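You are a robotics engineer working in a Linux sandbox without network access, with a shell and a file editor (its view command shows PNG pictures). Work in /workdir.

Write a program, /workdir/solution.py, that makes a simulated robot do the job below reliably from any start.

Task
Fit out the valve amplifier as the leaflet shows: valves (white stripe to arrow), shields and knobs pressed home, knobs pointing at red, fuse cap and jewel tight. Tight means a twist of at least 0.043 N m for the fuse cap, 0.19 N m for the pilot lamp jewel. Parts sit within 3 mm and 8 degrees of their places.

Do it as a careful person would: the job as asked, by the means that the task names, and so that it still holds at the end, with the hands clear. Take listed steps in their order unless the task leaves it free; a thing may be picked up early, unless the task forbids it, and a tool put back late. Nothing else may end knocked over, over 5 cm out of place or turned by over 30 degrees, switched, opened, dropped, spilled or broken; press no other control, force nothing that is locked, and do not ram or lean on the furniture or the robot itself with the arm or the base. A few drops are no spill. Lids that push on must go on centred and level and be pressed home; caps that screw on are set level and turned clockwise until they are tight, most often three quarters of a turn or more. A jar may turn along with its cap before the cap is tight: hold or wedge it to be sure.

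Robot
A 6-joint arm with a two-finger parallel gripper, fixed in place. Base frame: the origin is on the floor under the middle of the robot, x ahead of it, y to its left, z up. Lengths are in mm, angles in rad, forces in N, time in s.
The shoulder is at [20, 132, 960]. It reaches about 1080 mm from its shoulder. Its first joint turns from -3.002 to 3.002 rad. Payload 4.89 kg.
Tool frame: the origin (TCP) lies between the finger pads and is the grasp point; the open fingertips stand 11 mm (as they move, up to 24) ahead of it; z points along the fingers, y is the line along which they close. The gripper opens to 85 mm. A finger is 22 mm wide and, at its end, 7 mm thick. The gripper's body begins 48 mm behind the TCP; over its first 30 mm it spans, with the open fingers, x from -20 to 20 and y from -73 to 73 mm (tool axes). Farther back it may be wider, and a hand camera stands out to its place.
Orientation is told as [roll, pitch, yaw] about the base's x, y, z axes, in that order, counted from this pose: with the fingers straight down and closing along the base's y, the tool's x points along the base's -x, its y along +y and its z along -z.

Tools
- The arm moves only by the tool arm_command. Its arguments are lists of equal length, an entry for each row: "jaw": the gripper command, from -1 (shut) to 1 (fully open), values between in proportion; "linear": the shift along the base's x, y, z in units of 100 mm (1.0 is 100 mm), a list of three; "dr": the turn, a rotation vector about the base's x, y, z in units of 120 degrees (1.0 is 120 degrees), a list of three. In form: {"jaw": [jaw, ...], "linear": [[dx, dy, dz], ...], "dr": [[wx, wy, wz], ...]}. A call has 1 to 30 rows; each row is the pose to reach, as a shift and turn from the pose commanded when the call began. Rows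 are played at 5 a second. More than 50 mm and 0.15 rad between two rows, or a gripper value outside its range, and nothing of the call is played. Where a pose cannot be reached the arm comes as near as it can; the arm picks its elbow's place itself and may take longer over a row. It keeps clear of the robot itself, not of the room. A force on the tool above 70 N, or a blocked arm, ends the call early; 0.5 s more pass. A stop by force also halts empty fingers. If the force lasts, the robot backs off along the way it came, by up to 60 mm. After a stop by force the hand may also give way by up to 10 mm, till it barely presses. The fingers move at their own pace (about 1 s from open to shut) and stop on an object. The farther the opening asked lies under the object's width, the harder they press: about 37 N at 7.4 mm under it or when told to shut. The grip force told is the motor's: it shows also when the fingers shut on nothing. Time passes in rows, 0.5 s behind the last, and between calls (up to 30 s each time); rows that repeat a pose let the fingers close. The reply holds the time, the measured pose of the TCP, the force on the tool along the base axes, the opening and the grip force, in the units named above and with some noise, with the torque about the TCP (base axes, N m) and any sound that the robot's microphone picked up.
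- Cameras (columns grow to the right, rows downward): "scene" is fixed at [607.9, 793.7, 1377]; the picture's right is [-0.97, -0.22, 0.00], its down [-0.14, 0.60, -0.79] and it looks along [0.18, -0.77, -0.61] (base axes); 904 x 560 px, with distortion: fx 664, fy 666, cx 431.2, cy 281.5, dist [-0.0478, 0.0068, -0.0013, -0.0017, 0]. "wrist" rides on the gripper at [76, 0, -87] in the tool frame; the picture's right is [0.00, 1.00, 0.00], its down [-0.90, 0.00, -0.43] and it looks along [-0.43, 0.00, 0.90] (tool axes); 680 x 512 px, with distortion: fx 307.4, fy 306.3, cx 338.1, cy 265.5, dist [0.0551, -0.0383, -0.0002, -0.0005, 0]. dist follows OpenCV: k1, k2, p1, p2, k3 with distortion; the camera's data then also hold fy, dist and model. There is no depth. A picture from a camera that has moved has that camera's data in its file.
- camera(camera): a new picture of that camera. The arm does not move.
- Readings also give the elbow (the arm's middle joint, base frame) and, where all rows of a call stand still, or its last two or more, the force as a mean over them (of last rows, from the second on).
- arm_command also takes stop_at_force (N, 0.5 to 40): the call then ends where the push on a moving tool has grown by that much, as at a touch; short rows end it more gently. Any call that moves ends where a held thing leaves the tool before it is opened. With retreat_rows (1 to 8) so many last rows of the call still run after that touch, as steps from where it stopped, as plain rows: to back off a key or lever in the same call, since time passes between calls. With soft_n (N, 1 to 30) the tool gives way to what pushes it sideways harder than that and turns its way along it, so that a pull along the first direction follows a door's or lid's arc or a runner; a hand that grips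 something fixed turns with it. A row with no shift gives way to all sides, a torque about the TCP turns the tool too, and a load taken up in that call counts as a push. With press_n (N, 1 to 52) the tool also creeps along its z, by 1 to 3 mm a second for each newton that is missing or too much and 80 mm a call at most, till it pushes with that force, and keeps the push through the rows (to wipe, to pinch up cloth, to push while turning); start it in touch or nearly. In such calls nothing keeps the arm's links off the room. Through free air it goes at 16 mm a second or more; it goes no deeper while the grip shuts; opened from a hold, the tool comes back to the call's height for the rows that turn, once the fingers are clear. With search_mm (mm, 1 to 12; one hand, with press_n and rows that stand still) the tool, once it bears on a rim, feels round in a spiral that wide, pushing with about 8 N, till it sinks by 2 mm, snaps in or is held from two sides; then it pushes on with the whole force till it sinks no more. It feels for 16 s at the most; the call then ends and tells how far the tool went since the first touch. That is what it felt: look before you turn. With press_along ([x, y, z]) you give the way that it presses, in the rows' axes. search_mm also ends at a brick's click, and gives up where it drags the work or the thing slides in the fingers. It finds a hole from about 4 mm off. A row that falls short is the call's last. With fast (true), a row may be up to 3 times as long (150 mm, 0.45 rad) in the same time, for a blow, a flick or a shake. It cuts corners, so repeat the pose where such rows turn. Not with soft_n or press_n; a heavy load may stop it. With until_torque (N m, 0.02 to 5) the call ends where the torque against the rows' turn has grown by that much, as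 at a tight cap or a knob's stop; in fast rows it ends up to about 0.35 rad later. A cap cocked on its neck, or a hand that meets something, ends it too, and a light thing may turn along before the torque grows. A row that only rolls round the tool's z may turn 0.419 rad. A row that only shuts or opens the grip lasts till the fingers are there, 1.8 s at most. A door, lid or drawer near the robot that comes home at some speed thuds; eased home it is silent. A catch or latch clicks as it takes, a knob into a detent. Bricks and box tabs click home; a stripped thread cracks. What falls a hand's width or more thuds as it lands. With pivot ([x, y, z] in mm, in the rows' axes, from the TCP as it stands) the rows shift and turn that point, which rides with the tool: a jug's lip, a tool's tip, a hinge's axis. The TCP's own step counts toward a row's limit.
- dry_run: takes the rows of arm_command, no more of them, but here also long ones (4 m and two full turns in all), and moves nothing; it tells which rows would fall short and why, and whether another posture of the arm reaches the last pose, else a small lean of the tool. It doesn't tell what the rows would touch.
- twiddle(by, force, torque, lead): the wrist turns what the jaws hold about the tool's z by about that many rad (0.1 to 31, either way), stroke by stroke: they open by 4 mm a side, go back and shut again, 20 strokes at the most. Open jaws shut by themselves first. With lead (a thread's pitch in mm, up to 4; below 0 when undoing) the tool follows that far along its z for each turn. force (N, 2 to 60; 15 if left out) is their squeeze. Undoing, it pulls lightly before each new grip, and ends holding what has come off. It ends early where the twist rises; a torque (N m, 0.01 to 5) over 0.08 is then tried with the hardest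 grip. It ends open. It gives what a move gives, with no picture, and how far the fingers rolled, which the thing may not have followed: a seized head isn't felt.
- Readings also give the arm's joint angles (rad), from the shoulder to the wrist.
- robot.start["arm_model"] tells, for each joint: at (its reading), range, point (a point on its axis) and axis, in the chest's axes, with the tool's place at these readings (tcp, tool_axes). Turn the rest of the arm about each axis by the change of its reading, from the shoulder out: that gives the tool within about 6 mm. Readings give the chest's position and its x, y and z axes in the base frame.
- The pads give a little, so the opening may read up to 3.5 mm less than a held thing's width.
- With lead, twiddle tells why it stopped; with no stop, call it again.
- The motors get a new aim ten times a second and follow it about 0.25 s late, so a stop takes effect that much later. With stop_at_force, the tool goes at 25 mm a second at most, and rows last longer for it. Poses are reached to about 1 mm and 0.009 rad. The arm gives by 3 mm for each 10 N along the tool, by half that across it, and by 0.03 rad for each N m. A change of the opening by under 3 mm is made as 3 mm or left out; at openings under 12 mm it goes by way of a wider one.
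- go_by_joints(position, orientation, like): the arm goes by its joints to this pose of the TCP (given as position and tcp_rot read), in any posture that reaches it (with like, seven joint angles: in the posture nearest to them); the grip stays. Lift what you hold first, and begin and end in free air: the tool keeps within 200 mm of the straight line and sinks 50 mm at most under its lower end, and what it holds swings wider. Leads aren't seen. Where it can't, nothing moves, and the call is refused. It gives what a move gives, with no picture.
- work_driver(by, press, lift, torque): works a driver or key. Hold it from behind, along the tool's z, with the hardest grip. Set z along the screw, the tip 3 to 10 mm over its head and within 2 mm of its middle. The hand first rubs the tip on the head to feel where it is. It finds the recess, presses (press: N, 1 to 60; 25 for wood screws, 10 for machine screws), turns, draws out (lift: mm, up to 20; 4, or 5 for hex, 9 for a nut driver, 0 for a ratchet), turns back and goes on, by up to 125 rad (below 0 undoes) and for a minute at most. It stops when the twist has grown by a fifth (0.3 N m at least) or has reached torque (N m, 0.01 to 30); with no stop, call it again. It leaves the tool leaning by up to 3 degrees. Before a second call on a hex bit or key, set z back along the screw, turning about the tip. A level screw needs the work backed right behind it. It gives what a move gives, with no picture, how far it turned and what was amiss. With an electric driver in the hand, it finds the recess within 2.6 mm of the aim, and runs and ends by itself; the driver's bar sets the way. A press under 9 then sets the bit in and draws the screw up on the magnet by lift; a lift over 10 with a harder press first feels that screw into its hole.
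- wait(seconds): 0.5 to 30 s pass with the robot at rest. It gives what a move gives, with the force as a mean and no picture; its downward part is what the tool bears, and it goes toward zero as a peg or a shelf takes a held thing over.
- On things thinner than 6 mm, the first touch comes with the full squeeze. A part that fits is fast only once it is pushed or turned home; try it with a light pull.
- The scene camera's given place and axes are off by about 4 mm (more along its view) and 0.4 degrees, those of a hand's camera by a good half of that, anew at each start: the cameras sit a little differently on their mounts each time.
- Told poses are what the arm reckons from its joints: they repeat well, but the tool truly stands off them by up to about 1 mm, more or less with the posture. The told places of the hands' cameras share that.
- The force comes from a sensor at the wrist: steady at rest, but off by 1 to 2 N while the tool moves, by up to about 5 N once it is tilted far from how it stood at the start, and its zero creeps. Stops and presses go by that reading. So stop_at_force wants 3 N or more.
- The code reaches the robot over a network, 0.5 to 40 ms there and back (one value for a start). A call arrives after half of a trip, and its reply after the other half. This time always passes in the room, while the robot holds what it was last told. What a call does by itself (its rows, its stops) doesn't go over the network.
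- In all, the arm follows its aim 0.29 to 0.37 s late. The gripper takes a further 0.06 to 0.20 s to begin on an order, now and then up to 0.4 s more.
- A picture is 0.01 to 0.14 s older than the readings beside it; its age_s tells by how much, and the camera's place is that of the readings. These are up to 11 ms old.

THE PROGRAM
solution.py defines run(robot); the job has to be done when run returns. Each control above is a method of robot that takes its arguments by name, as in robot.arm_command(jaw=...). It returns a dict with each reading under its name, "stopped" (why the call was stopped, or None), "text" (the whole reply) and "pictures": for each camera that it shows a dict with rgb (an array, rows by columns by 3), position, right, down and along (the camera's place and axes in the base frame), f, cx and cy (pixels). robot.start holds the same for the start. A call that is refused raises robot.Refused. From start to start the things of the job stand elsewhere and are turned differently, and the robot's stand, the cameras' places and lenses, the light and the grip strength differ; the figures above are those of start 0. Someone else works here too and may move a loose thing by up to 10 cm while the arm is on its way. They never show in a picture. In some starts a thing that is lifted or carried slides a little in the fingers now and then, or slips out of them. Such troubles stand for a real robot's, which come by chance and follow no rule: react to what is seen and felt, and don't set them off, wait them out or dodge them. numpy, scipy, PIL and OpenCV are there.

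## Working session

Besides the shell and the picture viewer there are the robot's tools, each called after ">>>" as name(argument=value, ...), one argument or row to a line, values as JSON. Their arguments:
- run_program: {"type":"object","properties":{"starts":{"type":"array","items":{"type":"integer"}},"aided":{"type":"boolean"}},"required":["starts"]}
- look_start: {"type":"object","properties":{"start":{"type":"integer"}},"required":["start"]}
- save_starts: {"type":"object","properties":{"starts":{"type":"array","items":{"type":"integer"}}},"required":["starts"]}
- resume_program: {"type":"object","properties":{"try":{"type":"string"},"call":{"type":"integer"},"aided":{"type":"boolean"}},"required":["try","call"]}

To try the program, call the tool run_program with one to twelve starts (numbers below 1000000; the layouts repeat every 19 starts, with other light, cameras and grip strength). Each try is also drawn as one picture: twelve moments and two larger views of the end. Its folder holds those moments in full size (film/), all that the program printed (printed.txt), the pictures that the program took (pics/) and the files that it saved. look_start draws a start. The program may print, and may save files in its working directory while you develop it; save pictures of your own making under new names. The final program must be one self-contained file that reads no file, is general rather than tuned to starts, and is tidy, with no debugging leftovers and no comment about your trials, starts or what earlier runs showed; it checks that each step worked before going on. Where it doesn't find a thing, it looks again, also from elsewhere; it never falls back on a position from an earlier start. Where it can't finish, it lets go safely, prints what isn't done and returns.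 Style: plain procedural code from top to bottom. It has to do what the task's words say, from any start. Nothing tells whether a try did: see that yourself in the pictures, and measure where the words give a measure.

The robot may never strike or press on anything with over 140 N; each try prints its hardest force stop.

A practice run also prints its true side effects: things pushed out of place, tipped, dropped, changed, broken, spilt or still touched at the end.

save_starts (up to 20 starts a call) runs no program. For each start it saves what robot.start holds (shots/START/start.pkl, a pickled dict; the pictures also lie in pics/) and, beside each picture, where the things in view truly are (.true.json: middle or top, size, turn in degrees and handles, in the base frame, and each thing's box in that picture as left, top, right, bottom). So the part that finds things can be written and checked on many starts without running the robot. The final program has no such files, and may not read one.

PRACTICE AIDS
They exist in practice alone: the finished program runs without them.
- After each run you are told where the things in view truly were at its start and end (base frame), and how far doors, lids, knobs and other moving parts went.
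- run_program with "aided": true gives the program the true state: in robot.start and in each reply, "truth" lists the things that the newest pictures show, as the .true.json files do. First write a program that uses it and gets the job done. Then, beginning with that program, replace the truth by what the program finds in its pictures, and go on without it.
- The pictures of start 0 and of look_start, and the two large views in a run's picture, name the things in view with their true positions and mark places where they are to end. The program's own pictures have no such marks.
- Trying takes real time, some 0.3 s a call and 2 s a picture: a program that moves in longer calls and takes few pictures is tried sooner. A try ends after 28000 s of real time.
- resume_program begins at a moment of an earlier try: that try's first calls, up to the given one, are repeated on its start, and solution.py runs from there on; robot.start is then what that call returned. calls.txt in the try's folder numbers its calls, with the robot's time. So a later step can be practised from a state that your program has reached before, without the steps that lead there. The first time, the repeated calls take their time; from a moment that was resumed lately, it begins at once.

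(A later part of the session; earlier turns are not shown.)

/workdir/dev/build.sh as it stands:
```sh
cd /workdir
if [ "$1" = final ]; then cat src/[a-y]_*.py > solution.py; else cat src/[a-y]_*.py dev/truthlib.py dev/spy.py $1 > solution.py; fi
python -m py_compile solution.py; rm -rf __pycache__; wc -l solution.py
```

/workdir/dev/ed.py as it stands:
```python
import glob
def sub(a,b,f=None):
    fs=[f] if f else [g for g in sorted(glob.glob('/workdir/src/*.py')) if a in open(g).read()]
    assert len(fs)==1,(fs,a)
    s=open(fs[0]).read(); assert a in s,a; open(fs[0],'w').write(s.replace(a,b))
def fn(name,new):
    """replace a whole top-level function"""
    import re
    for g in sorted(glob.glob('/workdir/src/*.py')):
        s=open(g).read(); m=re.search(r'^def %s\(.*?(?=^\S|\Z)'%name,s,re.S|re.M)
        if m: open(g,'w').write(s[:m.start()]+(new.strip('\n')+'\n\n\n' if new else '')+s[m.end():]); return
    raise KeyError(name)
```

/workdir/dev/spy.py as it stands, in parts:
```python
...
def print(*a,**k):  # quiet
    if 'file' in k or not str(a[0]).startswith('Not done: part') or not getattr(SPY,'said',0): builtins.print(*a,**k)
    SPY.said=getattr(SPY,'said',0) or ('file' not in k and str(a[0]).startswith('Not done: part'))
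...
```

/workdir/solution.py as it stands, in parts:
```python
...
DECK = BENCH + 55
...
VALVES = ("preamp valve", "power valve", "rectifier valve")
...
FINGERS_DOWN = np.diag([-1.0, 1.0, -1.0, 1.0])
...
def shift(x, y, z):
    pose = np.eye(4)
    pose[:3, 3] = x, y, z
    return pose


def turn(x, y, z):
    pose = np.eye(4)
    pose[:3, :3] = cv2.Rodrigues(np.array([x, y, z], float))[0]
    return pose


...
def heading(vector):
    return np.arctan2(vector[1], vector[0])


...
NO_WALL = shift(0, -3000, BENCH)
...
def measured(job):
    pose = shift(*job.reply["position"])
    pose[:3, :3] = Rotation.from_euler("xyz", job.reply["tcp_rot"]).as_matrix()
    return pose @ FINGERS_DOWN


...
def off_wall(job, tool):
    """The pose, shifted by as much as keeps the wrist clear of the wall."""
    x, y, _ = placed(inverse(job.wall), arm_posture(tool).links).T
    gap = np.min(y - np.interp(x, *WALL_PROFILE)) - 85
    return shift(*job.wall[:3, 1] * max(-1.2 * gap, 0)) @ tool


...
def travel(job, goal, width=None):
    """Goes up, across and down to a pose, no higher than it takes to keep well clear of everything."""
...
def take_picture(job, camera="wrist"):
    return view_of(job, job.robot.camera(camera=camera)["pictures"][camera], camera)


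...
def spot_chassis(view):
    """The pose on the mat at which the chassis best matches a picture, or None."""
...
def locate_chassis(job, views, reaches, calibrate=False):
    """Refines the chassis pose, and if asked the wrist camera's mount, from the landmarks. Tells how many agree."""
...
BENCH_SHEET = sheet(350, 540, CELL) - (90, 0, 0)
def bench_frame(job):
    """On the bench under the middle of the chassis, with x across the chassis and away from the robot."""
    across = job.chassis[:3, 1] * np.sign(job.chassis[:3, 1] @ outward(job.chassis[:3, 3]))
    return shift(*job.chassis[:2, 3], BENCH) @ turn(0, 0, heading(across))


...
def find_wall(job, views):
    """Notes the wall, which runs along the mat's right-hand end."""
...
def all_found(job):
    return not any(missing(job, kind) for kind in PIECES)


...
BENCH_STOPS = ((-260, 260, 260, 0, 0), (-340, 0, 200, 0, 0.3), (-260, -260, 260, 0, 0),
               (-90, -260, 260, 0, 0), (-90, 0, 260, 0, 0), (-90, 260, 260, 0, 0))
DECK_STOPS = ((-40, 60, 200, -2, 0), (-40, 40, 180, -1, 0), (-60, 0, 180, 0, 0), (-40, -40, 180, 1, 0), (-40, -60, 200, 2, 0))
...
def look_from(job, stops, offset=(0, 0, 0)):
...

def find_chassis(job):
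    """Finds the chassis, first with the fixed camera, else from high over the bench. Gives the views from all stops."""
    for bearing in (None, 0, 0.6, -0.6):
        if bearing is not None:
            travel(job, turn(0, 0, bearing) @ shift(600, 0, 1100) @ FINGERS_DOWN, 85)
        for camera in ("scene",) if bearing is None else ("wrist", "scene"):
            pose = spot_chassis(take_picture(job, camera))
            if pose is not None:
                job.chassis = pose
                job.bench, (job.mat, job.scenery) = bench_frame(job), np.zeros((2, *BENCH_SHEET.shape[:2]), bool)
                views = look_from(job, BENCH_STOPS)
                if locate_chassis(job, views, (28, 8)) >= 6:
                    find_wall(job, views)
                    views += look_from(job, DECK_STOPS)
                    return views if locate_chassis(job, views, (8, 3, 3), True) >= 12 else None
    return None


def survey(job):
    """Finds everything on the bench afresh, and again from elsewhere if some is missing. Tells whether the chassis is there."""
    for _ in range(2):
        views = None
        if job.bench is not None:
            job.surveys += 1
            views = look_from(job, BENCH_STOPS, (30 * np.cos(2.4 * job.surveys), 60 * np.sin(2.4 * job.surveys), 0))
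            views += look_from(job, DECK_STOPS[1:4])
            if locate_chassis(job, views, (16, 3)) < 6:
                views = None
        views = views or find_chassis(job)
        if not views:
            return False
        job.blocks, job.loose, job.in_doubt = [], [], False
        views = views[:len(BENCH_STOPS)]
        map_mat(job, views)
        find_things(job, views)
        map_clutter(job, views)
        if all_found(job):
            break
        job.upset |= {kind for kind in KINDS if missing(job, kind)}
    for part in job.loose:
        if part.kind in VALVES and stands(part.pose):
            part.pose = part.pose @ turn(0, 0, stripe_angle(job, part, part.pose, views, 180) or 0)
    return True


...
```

```bash
cd /workdir/dev && cat > e27.py <<'EOF'
from ed import *
fn('find_chassis','''
def look_over_bench(job):
    """Views of the whole bench, each time from slightly different places."""
    sway = 2.4 * job.surveys
    job.surveys += 1
    return look_from(job, BENCH_STOPS, np.array([30 * np.cos(sway), 60 * np.sin(sway), 0]) * (sway > 0))


def find_chassis(job):
    """Finds the chassis, first with the fixed camera, else from high over the bench. Gives the views from all stops.

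    Where the closer views don't bear out the first sighting, it is sought in them.
    """
    for camera, bearing in (("scene", None), ("wrist", 0), ("scene", 0.6), ("wrist", 0.6), ("wrist", -0.6)):
        if bearing is not None:
            travel(job, off_wall(job, turn(0, 0, bearing) @ shift(600, 0, 1100) @ FINGERS_DOWN), 85)
        views = [take_picture(job, camera)]
        for _ in range(2):
            pose = spot_chassis(views)
            if pose is None:
                break
            job.chassis = pose
            job.bench, (job.mat, job.scenery) = bench_frame(job), np.zeros((2, *BENCH_SHEET.shape[:2]), bool)
            views = look_over_bench(job)
            if locate_chassis(job, views, (28, 8)) >= 6:
                find_wall(job, views)
                all_views = views + look_from(job, DECK_STOPS)
                if locate_chassis(job, all_views, (8, 3, 3), True) >= 12:
                    return all_views
    return None
''')
sub('''            job.surveys += 1
            views = look_from(job, BENCH_STOPS, (30 * np.cos(2.4 * job.surveys), 60 * np.sin(2.4 * job.surveys), 0))
            views += look_from(job, DECK_STOPS[1:4])
''','''            views = look_over_bench(job) + look_from(job, DECK_STOPS[1:4])
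''')
EOF
python3 e27.py && cd .. && sh dev/build.sh final && python3 dev/lint.py && cp solution.py v/solution_040.py && cp -r src v/src_040; ls runs | tail -12
```

```text
1801 solution.py
unused ['run']
run unused set() undefined {'refusal'} shadows set()
long []
nodoc ['shift', 'turn', 'measured', 'look_from']
038_start64
038_start7
039_start139
039_start140
039_start141
039_start142
039_start143
039_start144
039_start145
039_start146
039_start147
039_start151
```

```bash
cd /workdir && cat > dev/fallback.py <<'EOF'


_spot = spot_chassis
_count = [0]
def spot_chassis(views):
    pose = _spot(views)
    _count[0] += 1
    mode = _MODE[0]
    print("spot", len(views), None if pose is None else (np.round(pose[:2, 3]), round(np.degrees(heading(pose[:, 0])))), "mode", mode)
    if _count[0] == 1:
        return None if mode else pose @ turn(0, 0, np.pi) @ shift(30, 40, 0)
    return pose
_MODE = [0]
def run(robot):
    job = Record(robot=robot, reply=robot.start, width=85, held=None, heard="", tare=np.zeros(6), mount=np.zeros(6),
                 chassis=shift(2000, 0, DECK), bench=None, blocks=[], loose=[], fitted=[], clutter=np.zeros((0, 3)),
                 wall=NO_WALL, clear_deck=None, dropped=None, upset=set(VALVES), surveys=0, sweeps=0, misses=[],
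                 in_doubt=True, pull=0)
    job.aim = measured(job)
    _MODE[0] = int(robot.start["pictures"]["scene"]["f"] * 10) % 2
    print(survey(job), all_found(job), job.surveys, np.round(job.chassis[:2, 3], 1), np.degrees(heading(job.chassis[:, 0])))
EOF
cat src/[a-y]_*.py dev/fallback.py > solution.py
```

```text
(no output)
```

>>> run_program(
  starts=[143,10,7,3],
  aided=true,
)

```text
start 143: the program ran to its end; ended at 63 s after 28 calls; force stops 0; side effects: none; picture: runs/041_start143/film.png
truly, at the start (base frame, mm): amplifier chassis middle [985.0, 148.0, 801.0], turned 90.0 degrees; mains fuse middle [697.0, 188.0, 760.0], turned -97.0 degrees; preamp valve middle [889.0, 373.0, 774.0], turned -157.0 degrees; preamp valve middle [762.0, 150.0, 781.0], turned -125.0 degrees; valve shield middle [766.0, 70.0, 773.0], turned -96.0 degrees; valve shield middle [832.0, -32.0, 773.0], turned -128.0 degrees; power valve middle [752.0, 459.0, 755.0], turned 54.0 degrees; power valve middle [762.0, 210.0, 790.0], turned -50.0 degrees; rectifier valve middle [847.0, 269.0, 758.0], turned 59.0 degrees; fuse cap middle [834.0, 29.0, 748.0], turned -52.0 degrees; pilot lamp jewel middle [754.0, 12.0, 748.0], turned -108.0 degrees; pointer knob middle [784.0, 534.0, 748.0], turned -170.0 degrees; pointer knob middle [689.0, 330.0, 748.0], turned -158.0 degrees; pointer knob middle [688.0, 266.0, 748.0], turned -32.0 degrees; fuse block middle [697.0, 188.0, 748.0], turned -97.0 degrees; valve block middle [762.0, 270.0, 750.0], turned -90.0 degrees
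truly, at the end (base frame, mm): amplifier chassis middle [985.0, 148.0, 801.0], turned 90.0 degrees; mains fuse middle [697.0, 188.0, 760.0], turned -97.0 degrees; preamp valve middle [889.0, 373.0, 774.0], turned -157.0 degrees; preamp valve middle [762.0, 150.0, 781.0], turned -125.0 degrees; valve shield middle [766.0, 70.0, 773.0], turned -96.0 degrees; valve shield middle [832.0, -32.0, 773.0], turned -128.0 degrees; power valve middle [752.0, 459.0, 755.0], turned 54.0 degrees; power valve middle [762.0, 210.0, 790.0], turned -50.0 degrees; rectifier valve middle [847.0, 269.0, 758.0], turned 59.0 degrees; fuse cap middle [834.0, 29.0, 748.0], turned -52.0 degrees; pilot lamp jewel middle [754.0, 12.0, 748.0], turned -108.0 degrees; pointer knob middle [784.0, 534.0, 748.0], turned -170.0 degrees; pointer knob middle [689.0, 330.0, 748.0], turned -158.0 degrees; pointer knob middle [688.0, 266.0, 748.0], turned -32.0 degrees; fuse block middle [697.0, 188.0, 748.0], turned -97.0 degrees; valve block middle [762.0, 270.0, 750.0], turned -90.0 degrees
spot 1 (array([990., 145.]), 90) mode 1
spot 1 None mode 1
spot 1 (array([990., 145.]), 90) mode 1
True True 1 [985.3 147.2] 89.48343298713152

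start 10: the program ran to its end; ended at 62 s after 28 calls; force stops 0; side effects: none; picture: runs/041_start10/film.png
truly, at the start (base frame, mm): amplifier chassis middle [985.0, 148.0, 801.0], turned 90.0 degrees; mains fuse middle [697.0, 188.0, 760.0], turned -97.0 degrees; preamp valve middle [889.0, 373.0, 774.0], turned -157.0 degrees; preamp valve middle [762.0, 150.0, 781.0], turned -125.0 degrees; valve shield middle [766.0, 70.0, 773.0], turned -96.0 degrees; valve shield middle [832.0, -32.0, 773.0], turned -128.0 degrees; power valve middle [752.0, 459.0, 755.0], turned 54.0 degrees; power valve middle [762.0, 210.0, 790.0], turned -50.0 degrees; rectifier valve middle [847.0, 269.0, 758.0], turned 59.0 degrees; fuse cap middle [834.0, 29.0, 748.0], turned -52.0 degrees; pilot lamp jewel middle [754.0, 12.0, 748.0], turned -108.0 degrees; pointer knob middle [784.0, 534.0, 748.0], turned -170.0 degrees; pointer knob middle [689.0, 330.0, 748.0], turned -158.0 degrees; pointer knob middle [688.0, 266.0, 748.0], turned -32.0 degrees; fuse block middle [697.0, 188.0, 748.0], turned -97.0 degrees
truly, at the end (base frame, mm): amplifier chassis middle [985.0, 148.0, 801.0], turned 90.0 degrees; mains fuse middle [697.0, 188.0, 760.0], turned -97.0 degrees; preamp valve middle [889.0, 373.0, 774.0], turned -157.0 degrees; preamp valve middle [762.0, 150.0, 781.0], turned -125.0 degrees; valve shield middle [766.0, 70.0, 773.0], turned -96.0 degrees; valve shield middle [832.0, -32.0, 773.0], turned -128.0 degrees; power valve middle [752.0, 459.0, 755.0], turned 54.0 degrees; power valve middle [762.0, 210.0, 790.0], turned -50.0 degrees; rectifier valve middle [847.0, 269.0, 758.0], turned 59.0 degrees; fuse cap middle [834.0, 29.0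, 748.0], turned -52.0 degrees; pilot lamp jewel middle [754.0, 12.0, 748.0], turned -108.0 degrees; pointer knob middle [784.0, 534.0, 748.0], turned -170.0 degrees; pointer knob middle [689.0, 330.0, 748.0], turned -158.0 degrees; pointer knob middle [688.0, 266.0, 748.0], turned -32.0 degrees; fuse block middle [697.0, 188.0, 748.0], turned -97.0 degrees; valve block middle [762.0, 270.0, 750.0], turned -90.0 degrees
spot 1 (array([995., 145.]), 90) mode 1
spot 1 None mode 1
spot 1 (array([995., 145.]), 90) mode 1
True True 1 [985.5 147.3] 89.55951867929384

start 7: the program ran to its end; ended at 70 s after 36 calls; force stops 0; side effects: none; picture: runs/041_start7/film.png
truly, at the start (base frame, mm): amplifier chassis middle [918.0, 264.0, 801.0], turned 95.0 degrees; mains fuse middle [696.0, 181.0, 760.0], turned -83.0 degrees; preamp valve middle [762.0, 330.0, 781.0], turned -65.0 degrees; preamp valve middle [762.0, 150.0, 781.0], turned -125.0 degrees; valve shield middle [759.0, 50.0, 773.0], turned 117.0 degrees; valve shield middle [915.0, -33.0, 773.0], turned 89.0 degrees; power valve middle [669.0, 475.0, 755.0], turned 5.0 degrees; power valve middle [762.0, 210.0, 790.0], turned -50.0 degrees; rectifier valve middle [762.0, 270.0, 797.0], turned -115.0 degrees; fuse cap middle [710.0, 119.0, 748.0], turned -86.0 degrees; pilot lamp jewel middle [706.0, -37.0, 748.0], turned 55.0 degrees; pointer knob middle [767.0, 465.0, 748.0], turned 132.0 degrees; pointer knob middle [674.0, 376.0, 748.0], turned -147.0 degrees; pointer knob middle [678.0, 323.0, 748.0], turned -2.0 degrees; fuse block middle [696.0, 181.0, 748.0], turned -83.0 degrees
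truly, at the end (base frame, mm): amplifier chassis middle [918.0, 264.0, 801.0], turned 95.0 degrees; mains fuse middle [696.0, 181.0, 760.0], turned -83.0 degrees; preamp valve middle [762.0, 330.0, 781.0], turned -65.0 degrees; preamp valve middle [762.0, 150.0, 781.0], turned -125.0 degrees; valve shield middle [759.0, 50.0, 773.0], turned 117.0 degrees; valve shield middle [915.0, -33.0, 773.0], turned 89.0 degrees; power valve middle [669.0, 475.0, 755.0], turned 5.0 degrees; power valve middle [762.0, 210.0, 790.0], turned -50.0 degrees; rectifier valve middle [762.0, 270.0, 797.0], turned -115.0 degrees; fuse cap middle [710.0, 119.0, 748.0], turned -86.0 degrees; pilot lamp jewel middle [706.0, -37.0, 748.0], turned 55.0 degrees; pointer knob middle [767.0, 465.0, 748.0], turned 132.0 degrees; pointer knob middle [674.0, 376.0, 748.0], turned -147.0 degrees; pointer knob middle [678.0, 323.0, 748.0], turned -2.0 degrees; valve block middle [762.0, 270.0, 750.0], turned -90.0 degrees; fuse block middle [696.0, 181.0, 748.0], turned -83.0 degrees
spot 1 (array([920., 265.]), 96) mode 0
spot 6 (array([920., 265.]), 96) mode 0
True True 2 [918.1 265.7] 94.93576724819106

start 3: the program ran to its end; ended at 70 s after 36 calls; force stops 0; side effects: none; picture: runs/041_start3/film.png
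truly, at the start (base frame, mm): amplifier chassis middle [752.0, -363.0, 801.0], turned -135.0 degrees; mains fuse middle [539.0, -194.0, 760.0], turned -143.0 degrees; preamp valve middle [772.0, -175.0, 773.0], turned -76.0 degrees; preamp valve middle [592.0, -310.0, 781.0], turned -167.0 degrees; valve shield middle [498.0, -324.0, 773.0], turned -157.0 degrees; valve shield middle [550.0, -583.0, 773.0], turned 171.0 degrees; power valve middle [821.0, -70.0, 755.0], turned -38.0 degrees; power valve middle [632.0, -265.0, 790.0], turned -92.0 degrees; rectifier valve middle [671.0, -220.0, 797.0], turned -157.0 degrees; fuse cap middle [476.0, -400.0, 748.0], turned -126.0 degrees; pilot lamp jewel middle [416.0, -347.0, 748.0], turned -14.0 degrees; pointer knob middle [681.0, -56.0, 748.0], turned 120.0 degrees; pointer knob middle [641.0, -110.0, 748.0], turned -165.0 degrees; pointer knob middle [582.0, -142.0, 748.0], turned -87.0 degrees; fuse block middle [539.0, -194.0, 748.0], turned -143.0 degrees; valve block middle [671.0, -220.0, 750.0], turned -132.0 degrees
truly, at the end (base frame, mm): amplifier chassis middle [752.0, -363.0, 801.0], turned -135.0 degrees; mains fuse middle [539.0, -194.0, 760.0], turned -143.0 degrees; preamp valve middle [772.0, -175.0, 773.0], turned -76.0 degrees; preamp valve middle [592.0, -310.0, 781.0], turned -167.0 degrees; valve shield middle [498.0, -324.0, 773.0], turned -157.0 degrees; valve shield middle [550.0, -583.0, 773.0], turned 171.0 degrees; power valve middle [821.0, -70.0, 755.0], turned -38.0 degrees; power valve middle [632.0, -265.0, 790.0], turned -92.0 degrees; rectifier valve middle [671.0, -220.0, 797.0], turned -157.0 degrees; fuse cap middle [476.0, -400.0, 748.0], turned -126.0 degrees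; pilot lamp jewel middle [416.0, -347.0, 748.0], turned -14.0 degrees; pointer knob middle [681.0, -56.0, 748.0], turned 120.0 degrees; pointer knob middle [641.0, -110.0, 748.0], turned -165.0 degrees; pointer knob middle [582.0, -142.0, 748.0], turned -87.0 degrees; valve block middle [671.0, -220.0, 750.0], turned -132.0 degrees; fuse block middle [539.0, -194.0, 748.0], turned -143.0 degrees
spot 1 (array([ 745., -365.]), -135) mode 0
spot 6 (array([ 750., -360.]), -135) mode 0
True True 2 [ 751.9 -363. ] -135.3139930251708
```

```bash
cd /workdir && sh dev/build.sh final && cmp solution.py v/solution_040.py
```

```text
1801 solution.py
```

>>> run_program(
  starts=[152,153,154,155,156,157,158,159,160,161],
)

```text
start 152: the program ran to its end; ended at 1147 s after 496 calls; force stops 0; side effects: none; picture: runs/042_start152/film.png
truly, at the start (base frame, mm): amplifier chassis middle [856.0, 202.0, 801.0], turned 87.0 degrees; mains fuse middle [686.0, 50.0, 760.0], turned -84.0 degrees; preamp valve middle [706.0, 303.0, 781.0], turned -66.0 degrees; preamp valve middle [705.0, 123.0, 781.0], turned -126.0 degrees; valve shield middle [794.0, -62.0, 773.0], turned -118.0 degrees; valve shield middle [680.0, -184.0, 773.0], turned -76.0 degrees; power valve middle [707.0, 363.0, 790.0], turned -106.0 degrees; power valve middle [705.0, 183.0, 790.0], turned -51.0 degrees; rectifier valve middle [706.0, 243.0, 797.0], turned -116.0 degrees; fuse cap middle [639.0, 144.0, 748.0], turned -155.0 degrees; pilot lamp jewel middle [618.0, -61.0, 748.0], turned -74.0 degrees; pointer knob middle [640.0, 361.0, 748.0], turned -46.0 degrees; pointer knob middle [634.0, 288.0, 748.0], turned -139.0 degrees; pointer knob middle [641.0, 206.0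, 748.0], turned -16.0 degrees; fuse block middle [686.0, 50.0, 748.0], turned -84.0 degrees
truly, at the end (base frame, mm): amplifier chassis middle [856.0, 202.0, 801.0], turned 87.0 degrees; preamp valve middle [850.0, 57.0, 821.0], turned 87.0 degrees; preamp valve middle [853.0, 127.0, 821.0], turned 86.0 degrees; valve shield middle [853.0, 127.0, 829.0], turned 45.0 degrees; valve shield middle [850.0, 57.0, 829.0], turned -71.0 degrees; power valve middle [857.0, 197.0, 830.0], turned 88.0 degrees; power valve middle [860.0, 262.0, 830.0], turned 88.0 degrees; rectifier valve middle [863.0, 337.0, 837.0], turned 88.0 degrees; fuse cap middle [923.0, 334.0, 816.0], turned -158.0 degrees; pilot lamp jewel middle [919.0, 264.0, 807.0], turned -43.0 degrees; pointer knob middle [910.0, 124.0, 807.0], turned 89.0 degrees; pointer knob middle [907.0, 59.0, 807.0], turned 87.0 degrees; pointer knob middle [913.0, 189.0, 807.0], turned 89.0 degrees; valve block middle [706.0, 243.0, 750.0], turned -91.0 degrees; fuse block middle [686.0, 50.0, 748.0], turned -84.0 degrees; white patch lead middle [705.0, 550.0, 743.0]

start 153: the program ran to its end; ended at 1008 s after 466 calls; force stops 0; side effects: none; picture: runs/042_start153/film.png
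truly, at the start (base frame, mm): amplifier chassis middle [950.0, 146.0, 801.0], turned -95.0 degrees; mains fuse middle [679.0, 206.0, 760.0], turned -71.0 degrees; preamp valve middle [785.0, 322.0, 781.0], turned -63.0 degrees; preamp valve middle [792.0, 142.0, 781.0], turned -123.0 degrees; valve shield middle [772.0, 67.0, 773.0], turned 38.0 degrees; valve shield middle [781.0, -57.0, 773.0], turned 89.0 degrees; power valve middle [817.0, 496.0, 755.0], turned 130.0 degrees; power valve middle [790.0, 202.0, 790.0], turned -48.0 degrees; rectifier valve middle [788.0, 262.0, 797.0], turned -113.0 degrees; fuse cap middle [682.0, 121.0, 748.0], turned -175.0 degrees; pilot lamp jewel middle [675.0, -17.0, 748.0], turned -2.0 degrees; pointer knob middle [701.0, 436.0, 748.0], turned -48.0 degrees; pointer knob middle [678.0, 355.0, 748.0], turned -105.0 degrees; pointer knob middle [684.0, 276.0, 748.0], turned -21.0 degrees
truly, at the end (base frame, mm): amplifier chassis middle [950.0, 146.0, 801.0], turned -95.0 degrees; valve shield middle [957.0, 221.0, 829.0], turned 69.0 degrees; valve shield middle [964.0, 290.0, 829.0], turned 114.0 degrees; power valve middle [945.0, 86.0, 830.0], turned -95.0 degrees; power valve middle [951.0, 151.0, 830.0], turned -95.0 degrees; rectifier valve middle [938.0, 12.0, 837.0], turned -96.0 degrees; fuse cap middle [878.0, 17.0, 816.0], turned 169.0 degrees; pilot lamp jewel middle [885.0, 87.0, 807.0], turned 11.0 degrees; pointer knob middle [907.0, 291.0, 807.0], turned -96.0 degrees; pointer knob middle [900.0, 226.0, 807.0], turned -95.0 degrees; pointer knob middle [894.0, 161.0, 807.0], turned -96.0 degrees; fuse block middle [679.0, 206.0, 748.0], turned -71.0 degrees; valve block middle [788.0, 262.0, 750.0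], turned -88.0 degrees

start 154: the program ran to its end; ended at 1032 s after 468 calls; force stops 0; side effects: none; picture: runs/042_start154/film.png
truly, at the start (base frame, mm): amplifier chassis middle [902.0, 35.0, 801.0], turned -85.0 degrees; mains fuse middle [619.0, 42.0, 760.0], turned -93.0 degrees; preamp valve middle [703.0, 168.0, 781.0], turned -64.0 degrees; preamp valve middle [706.0, -12.0, 781.0], turned -124.0 degrees; valve shield middle [751.0, -160.0, 773.0], turned -80.0 degrees; valve shield middle [800.0, -226.0, 773.0], turned 25.0 degrees; power valve middle [742.0, 331.0, 755.0], turned 23.0 degrees; power valve middle [705.0, 48.0, 790.0], turned -49.0 degrees; rectifier valve middle [704.0, 108.0, 797.0], turned -114.0 degrees; fuse cap middle [636.0, -102.0, 748.0], turned 26.0 degrees; pilot lamp jewel middle [748.0, -78.0, 748.0], turned -103.0 degrees; pointer knob middle [632.0, 298.0, 748.0], turned 147.0 degrees; pointer knob middle [625.0, 175.0, 748.0], turned -144.0 degrees; pointer knob middle [622.0, 119.0, 748.0], turned -2.0 degrees; valve block middle [704.0, 108.0, 750.0], turned -89.0 degrees; fuse block middle [619.0, 42.0, 748.0], turned -93.0 degrees
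truly, at the end (base frame, mm): amplifier chassis middle [902.0, 35.0, 801.0], turned -85.0 degrees; preamp valve middle [895.0, 110.0, 821.0], turned -85.0 degrees; preamp valve middle [889.0, 179.0, 821.0], turned -84.0 degrees; valve shield middle [895.0, 110.0, 829.0], turned -135.0 degrees; valve shield middle [888.0, 179.0, 829.0], turned 53.0 degrees; power valve middle [908.0, -25.0, 830.0], turned -85.0 degrees; power valve middle [902.0, 40.0, 830.0], turned -84.0 degrees; rectifier valve middle [915.0, -99.0, 837.0], turned -84.0 degrees; fuse cap middle [855.0, -105.0, 816.0], turned 41.0 degrees; pilot lamp jewel middle [848.0, -35.0, 807.0], turned -82.0 degrees; pointer knob middle [844.0, 40.0, 807.0], turned -84.0 degrees; pointer knob middle [832.0, 169.0, 807.0], turned -86.0 degrees; pointer knob middle [838.0, 104.0, 807.0], turned -87.0 degrees; fuse block middle [619.0, 42.0, 748.0], turned -93.0 degrees; valve block middle [704.0, 108.0, 750.0], turned -89.0 degrees

start 155: the program ran to its end; ended at 1044 s after 479 calls; force stops 0; side effects: none; picture: runs/042_start155/film.png
truly, at the start (base frame, mm): amplifier chassis middle [752.0, -364.0, 801.0], turned -135.0 degrees; mains fuse middle [539.0, -194.0, 760.0], turned -143.0 degrees; preamp valve middle [772.0, -175.0, 773.0], turned -76.0 degrees; preamp valve middle [591.0, -310.0, 781.0], turned -167.0 degrees; valve shield middle [498.0, -324.0, 773.0], turned -157.0 degrees; valve shield middle [549.0, -583.0, 773.0], turned 171.0 degrees; power valve middle [821.0, -70.0, 755.0], turned -38.0 degrees; power valve middle [631.0, -265.0, 790.0], turned -92.0 degrees; rectifier valve middle [671.0, -220.0, 797.0], turned -157.0 degrees; fuse cap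 middle [476.0, -400.0, 748.0], turned -126.0 degrees; pilot lamp jewel middle [416.0, -347.0, 748.0], turned -14.0 degrees; pointer knob middle [681.0, -56.0, 748.0], turned 120.0 degrees; pointer knob middle [641.0, -111.0, 748.0], turned -165.0 degrees; pointer knob middle [582.0, -143.0, 748.0], turned -87.0 degrees; fuse block middle [539.0, -194.0, 748.0], turned -143.0 degrees; valve block middle [671.0, -220.0, 750.0], turned -132.0 degrees
truly, at the end (base frame, mm): amplifier chassis middle [752.0, -364.0, 801.0], turned -135.0 degrees; preamp valve middle [805.0, -311.0, 821.0], turned -136.0 degrees; preamp valve middle [855.0, -262.0, 821.0], turned -136.0 degrees; valve shield middle [805.0, -311.0, 829.0], turned -73.0 degrees; valve shield middle [855.0, -262.0, 829.0], turned -158.0 degrees; power valve middle [709.0, -406.0, 830.0], turned -138.0 degrees; power valve middle [756.0, -360.0, 830.0], turned -135.0 degrees; rectifier valve middle [656.0, -458.0, 837.0], turned -134.0 degrees; fuse cap middle [613.0, -416.0, 816.0], turned -120.0 degrees; pilot lamp jewel middle [663.0, -366.0, 807.0], turned 7.0 degrees; pointer knob middle [719.0, -316.0, 807.0], turned -136.0 degrees; pointer knob middle [765.0, -270.0, 807.0], turned -137.0 degrees; pointer knob middle [811.0, -224.0, 807.0], turned -136.0 degrees; fuse block middle [539.0, -194.0, 748.0], turned -143.0 degrees; valve block middle [671.0, -220.0, 750.0], turned -132.0 degrees

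start 156: the program ran to its end; ended at 1064 s after 472 calls; force stops 0; side effects: none; picture: runs/042_start156/film.png
truly, at the start (base frame, mm): amplifier chassis middle [811.0, 227.0, 801.0], turned -87.0 degrees; mains fuse middle [588.0, 245.0, 760.0], turned -90.0 degrees; preamp valve middle [662.0, 380.0, 781.0], turned -65.0 degrees; preamp valve middle [662.0, 200.0, 781.0], turned -125.0 degrees; valve shield middle [647.0, 114.0, 773.0], turned -95.0 degrees; valve shield middle [783.0, -86.0, 773.0], turned -99.0 degrees; power valve middle [662.0, 440.0, 790.0], turned -105.0 degrees; power valve middle [662.0, 260.0, 790.0], turned -50.0 degrees; rectifier valve middle [662.0, 320.0, 797.0], turned -115.0 degrees; fuse cap middle [609.0, 65.0, 748.0], turned -89.0 degrees; pilot lamp jewel middle [716.0, -18.0, 748.0], turned 80.0 degrees; pointer knob middle [651.0, 506.0, 748.0], turned 126.0 degrees; pointer knob middle [585.0, 349.0, 748.0], turned -116.0 degrees; pointer knob middle [605.0, 298.0, 748.0], turned 10.0 degrees
truly, at the end (base frame, mm): amplifier chassis middle [811.0, 227.0, 801.0], turned -87.0 degrees; preamp valve middle [804.0, 372.0, 821.0], turned -87.0 degrees; preamp valve middle [807.0, 302.0, 821.0], turned -88.0 degrees; valve shield middle [803.0, 372.0, 829.0], turned -79.0 degrees; valve shield middle [807.0, 302.0, 829.0], turned 0.0 degrees; power valve middle [811.0, 232.0, 830.0], turned -86.0 degrees; power valve middle [814.0, 167.0, 830.0], turned -87.0 degrees; rectifier valve middle [817.0, 92.0, 837.0], turned -86.0 degrees; fuse cap middle [758.0, 89.0, 816.0], turned -88.0 degrees; pilot lamp jewel middle [754.0, 159.0, 807.0], turned 131.0 degrees; pointer knob middle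 [750.0, 299.0, 807.0], turned -87.0 degrees; pointer knob middle [746.0, 364.0, 807.0], turned -89.0 degrees; pointer knob middle [753.0, 234.0, 807.0], turned -88.0 degrees; fuse block middle [588.0, 245.0, 748.0], turned -90.0 degrees; valve block middle [662.0, 320.0, 750.0], turned -90.0 degrees

start 157: the program ran to its end; ended at 1299 s after 586 calls; force stops 0; side effects: none; picture: runs/042_start157/film.png
truly, at the start (base frame, mm): amplifier chassis middle [843.0, -137.0, 801.0], turned 81.0 degrees; mains fuse middle [600.0, -222.0, 760.0], turned -85.0 degrees; preamp valve middle [662.0, 30.0, 781.0], turned -65.0 degrees; preamp valve middle [662.0, -150.0, 781.0], turned -125.0 degrees; valve shield middle [676.0, -270.0, 773.0], turned -61.0 degrees; valve shield middle [685.0, -379.0, 773.0], turned 81.0 degrees; power valve middle [823.0, 145.0, 755.0], turned -173.0 degrees; power valve middle [662.0, -90.0, 790.0], turned -50.0 degrees; rectifier valve middle [662.0, -30.0, 797.0], turned -115.0 degrees; fuse cap middle [617.0, -288.0, 748.0], turned -70.0 degrees; pilot lamp jewel middle [592.0, -359.0, 748.0], turned 111.0 degrees; pointer knob middle [688.0, 173.0, 748.0], turned -4.0 degrees; pointer knob middle [593.0, 69.0, 748.0], turned 49.0 degrees; pointer knob middle [589.0, -94.0, 748.0], turned 5.0 degrees; fuse block middle [600.0, -222.0, 748.0], turned -85.0 degrees; valve block middle [662.0, -30.0, 750.0], turned -90.0 degrees
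truly, at the end (base frame, mm): amplifier chassis middle [843.0, -137.0, 801.0], turned 81.0 degrees; preamp valve middle [832.0, -211.0, 821.0], turned 81.0 degrees; preamp valve middle [822.0, -281.0, 821.0], turned 82.0 degrees; valve shield middle [832.0, -211.0, 829.0], turned -87.0 degrees; valve shield middle [821.0, -281.0, 829.0], turned 102.0 degrees; power valve middle [853.0, -78.0, 830.0], turned 82.0 degrees; power valve middle [843.0, -142.0, 830.0], turned 82.0 degrees; rectifier valve middle [865.0, -4.0, 838.0], turned 82.0 degrees; fuse cap middle [923.0, -13.0, 816.0], turned -51.0 degrees; pilot lamp jewel middle [912.0, -82.0, 806.0], turned 143.0 degrees; pointer knob middle [898.0, -156.0, 807.0], turned 82.0 degrees; pointer knob middle [879.0, -284.0, 807.0], turned 82.0 degrees; pointer knob middle [889.0, -220.0, 807.0], turned 82.0 degrees; valve block middle [662.0, -30.0, 750.0], turned -90.0 degrees; fuse block middle [600.0, -222.0, 748.0], turned -85.0 degrees

start 158: the program ran to its end; ended at 1101 s after 501 calls; force stops 0; side effects: none; picture: runs/042_start158/film.png
truly, at the start (base frame, mm): amplifier chassis middle [927.0, 247.0, 801.0], turned -88.0 degrees; mains fuse middle [624.0, 211.0, 760.0], turned -88.0 degrees; preamp valve middle [712.0, 380.0, 781.0], turned -65.0 degrees; preamp valve middle [712.0, 200.0, 781.0], turned -125.0 degrees; valve shield middle [661.0, 84.0, 773.0], turned 115.0 degrees; valve shield middle [735.0, 99.0, 773.0], turned -177.0 degrees; power valve middle [783.0, 304.0, 755.0], turned -151.0 degrees; power valve middle [712.0, 260.0, 790.0], turned -50.0 degrees; rectifier valve middle [712.0, 320.0, 797.0], turned -115.0 degrees; fuse cap middle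 [618.0, 21.0, 748.0], turned -16.0 degrees; pilot lamp jewel middle [684.0, 139.0, 748.0], turned -113.0 degrees; pointer knob middle [783.0, 542.0, 748.0], turned 44.0 degrees; pointer knob middle [652.0, 468.0, 748.0], turned 21.0 degrees; pointer knob middle [639.0, 392.0, 748.0], turned -36.0 degrees; fuse block middle [624.0, 211.0, 748.0], turned -88.0 degrees
truly, at the end (base frame, mm): amplifier chassis middle [927.0, 247.0, 801.0], turned -88.0 degrees; valve shield middle [924.0, 322.0, 829.0], turned 159.0 degrees; valve shield middle [922.0, 392.0, 829.0], turned -157.0 degrees; power valve middle [929.0, 187.0, 830.0], turned -88.0 degrees; power valve middle [927.0, 252.0, 830.0], turned -89.0 degrees; rectifier valve middle [931.0, 112.0, 837.0], turned -89.0 degrees; fuse cap middle [870.0, 111.0, 816.0], turned -14.0 degrees; pilot lamp jewel middle [868.0, 181.0, 806.0], turned -162.0 degrees; pointer knob middle [867.0, 321.0, 807.0], turned -89.0 degrees; pointer knob middle [869.0, 256.0, 807.0], turned -88.0 degrees; pointer knob middle [865.0, 386.0, 807.0], turned -89.0 degrees; fuse block middle [624.0, 211.0, 748.0], turned -88.0 degrees; valve block middle [712.0, 320.0, 750.0], turned -90.0 degrees

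start 159: the program ran to its end; ended at 1588 s after 688 calls; force stops 0; side effects: none; picture: runs/042_start159/film.png
truly, at the start (base frame, mm): amplifier chassis middle [918.0, 264.0, 801.0], turned 95.0 degrees; mains fuse middle [696.0, 181.0, 760.0], turned -83.0 degrees; preamp valve middle [762.0, 330.0, 781.0], turned -65.0 degrees; preamp valve middle [762.0, 150.0, 781.0], turned -125.0 degrees; valve shield middle [759.0, 50.0, 773.0], turned 117.0 degrees; valve shield middle [915.0, -33.0, 773.0], turned 89.0 degrees; power valve middle [669.0, 475.0, 755.0], turned 5.0 degrees; power valve middle [762.0, 210.0, 790.0], turned -50.0 degrees; rectifier valve middle [762.0, 270.0, 797.0], turned -115.0 degrees; fuse cap middle [710.0, 119.0, 748.0], turned -86.0 degrees; pilot lamp jewel middle [706.0, -37.0, 748.0], turned 55.0 degrees; pointer knob middle [767.0, 465.0, 748.0], turned 132.0 degrees; pointer knob middle [674.0, 376.0, 748.0], turned -147.0 degrees; pointer knob middle [678.0, 323.0, 748.0], turned -2.0 degrees
truly, at the end (base frame, mm): amplifier chassis middle [881.0, 259.0, 801.0], turned 94.0 degrees; preamp valve middle [886.0, 184.0, 821.0], turned 94.0 degrees; valve shield middle [886.0, 184.0, 829.0], turned 46.0 degrees; valve shield middle [890.0, 114.0, 829.0], turned 86.0 degrees; power valve middle [877.0, 319.0, 830.0], turned 95.0 degrees; power valve middle [881.0, 254.0, 830.0], turned 96.0 degrees; rectifier valve middle [872.0, 393.0, 837.0], turned 94.0 degrees; fuse cap middle [932.0, 397.0, 816.0], turned -78.0 degrees; pilot lamp jewel middle [936.0, 328.0, 807.0], turned 94.0 degrees; pointer knob middle [939.0, 252.0, 807.0], turned 95.0 degrees; pointer knob middle [943.0,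 188.0, 807.0], turned 94.0 degrees; pointer knob middle [947.0, 123.0, 807.0], turned 94.0 degrees; fuse block middle [696.0, 181.0, 748.0], turned -83.0 degrees; valve block middle [755.0, 269.0, 750.0], turned -87.0 degrees

start 160: the program ran to its end; ended at 1062 s after 475 calls; force stops 0; side effects: none; picture: runs/042_start160/film.png
truly, at the start (base frame, mm): amplifier chassis middle [692.0, -544.0, 801.0], turned -144.0 degrees; mains fuse middle [491.0, -353.0, 760.0], turned -139.0 degrees; preamp valve middle [631.0, -305.0, 781.0], turned -110.0 degrees; preamp valve middle [441.0, -536.0, 774.0], turned -8.0 degrees; valve shield middle [397.0, -465.0, 773.0], turned -129.0 degrees; valve shield middle [334.0, -582.0, 773.0], turned 68.0 degrees; power valve middle [716.0, -174.0, 755.0], turned 60.0 degrees; power valve middle [546.0, -390.0, 790.0], turned -95.0 degrees; rectifier valve middle [588.0, -348.0, 797.0], turned -160.0 degrees; fuse cap middle [435.0, -386.0, 748.0], turned 72.0 degrees; pilot lamp jewel middle [365.0, -427.0, 748.0], turned 134.0 degrees; pointer knob middle [637.0, -205.0, 748.0], turned -121.0 degrees; pointer knob middle [567.0, -233.0, 748.0], turned 66.0 degrees; pointer knob middle [518.0, -278.0, 748.0], turned -67.0 degrees; valve block middle [588.0, -348.0, 750.0], turned -135.0 degrees; white patch lead middle [817.0, -109.0, 743.0]
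truly, at the end (base frame, mm): amplifier chassis middle [692.0, -544.0, 801.0], turned -144.0 degrees; valve shield middle [809.0, -458.0, 829.0], turned -104.0 degrees; valve shield middle [752.0, -500.0, 829.0], turned 174.0 degrees; power valve middle [643.0, -579.0, 830.0], turned -144.0 degrees; power valve middle [696.0, -541.0, 830.0], turned -143.0 degrees; rectifier valve middle [583.0, -624.0, 837.0], turned -144.0 degrees; fuse cap middle [547.0, -575.0, 816.0], turned 108.0 degrees; pilot lamp jewel middle [604.0, -534.0, 807.0], turned 156.0 degrees; pointer knob middle [771.0, -415.0, 807.0], turned -143.0 degrees; pointer knob middle [666.0, -492.0, 807.0], turned -144.0 degrees; pointer knob middle [718.0, -453.0, 807.0], turned -145.0 degrees; fuse block middle [491.0, -353.0, 748.0], turned -139.0 degrees; valve block middle [588.0, -348.0, 750.0], turned -135.0 degrees; white patch lead middle [817.0, -109.0, 743.0]

start 161: the program ran to its end; ended at 1260 s after 560 calls; force stops 0; side effects: none; picture: runs/042_start161/film.png
truly, at the start (base frame, mm): amplifier chassis middle [897.0, 35.0, 801.0], turned 81.0 degrees; mains fuse middle [620.0, 49.0, 760.0], turned -93.0 degrees; preamp valve middle [717.0, 195.0, 781.0], turned -70.0 degrees; preamp valve middle [702.0, 16.0, 781.0], turned -130.0 degrees; valve shield middle [661.0, -116.0, 773.0], turned -114.0 degrees; valve shield middle [680.0, -188.0, 773.0], turned -52.0 degrees; power valve middle [778.0, 304.0, 755.0], turned -30.0 degrees; power valve middle [707.0, 75.0, 790.0], turned -55.0 degrees; rectifier valve middle [712.0, 135.0, 797.0], turned -120.0 degrees; fuse cap middle [610.0, -34.0, 748.0], turned 85.0 degrees; pilot lamp jewel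 middle [725.0, -130.0, 748.0], turned -78.0 degrees; pointer knob middle [735.0, 381.0, 748.0], turned -93.0 degrees; pointer knob middle [621.0, 196.0, 748.0], turned 107.0 degrees; pointer knob middle [638.0, 128.0, 748.0], turned -101.0 degrees
truly, at the end (base frame, mm): amplifier chassis middle [897.0, 35.0, 801.0], turned 81.0 degrees; valve shield middle [886.0, -39.0, 829.0], turned 179.0 degrees; valve shield middle [875.0, -108.0, 829.0], turned -47.0 degrees; power valve middle [907.0, 94.0, 830.0], turned 83.0 degrees; power valve middle [897.0, 30.0, 830.0], turned 82.0 degrees; rectifier valve middle [918.0, 168.0, 837.0], turned 81.0 degrees; fuse cap middle [977.0, 159.0, 816.0], turned 92.0 degrees; pilot lamp jewel middle [967.0, 90.0, 807.0], turned -63.0 degrees; pointer knob middle [943.0, -48.0, 807.0], turned 82.0 degrees; pointer knob middle [933.0, -112.0, 807.0], turned 80.0 degrees; pointer knob middle [952.0, 16.0, 807.0], turned 84.0 degrees; fuse block middle [620.0, 49.0, 748.0], turned -93.0 degrees; valve block middle [712.0, 135.0, 750.0], turned -95.0 degrees
```

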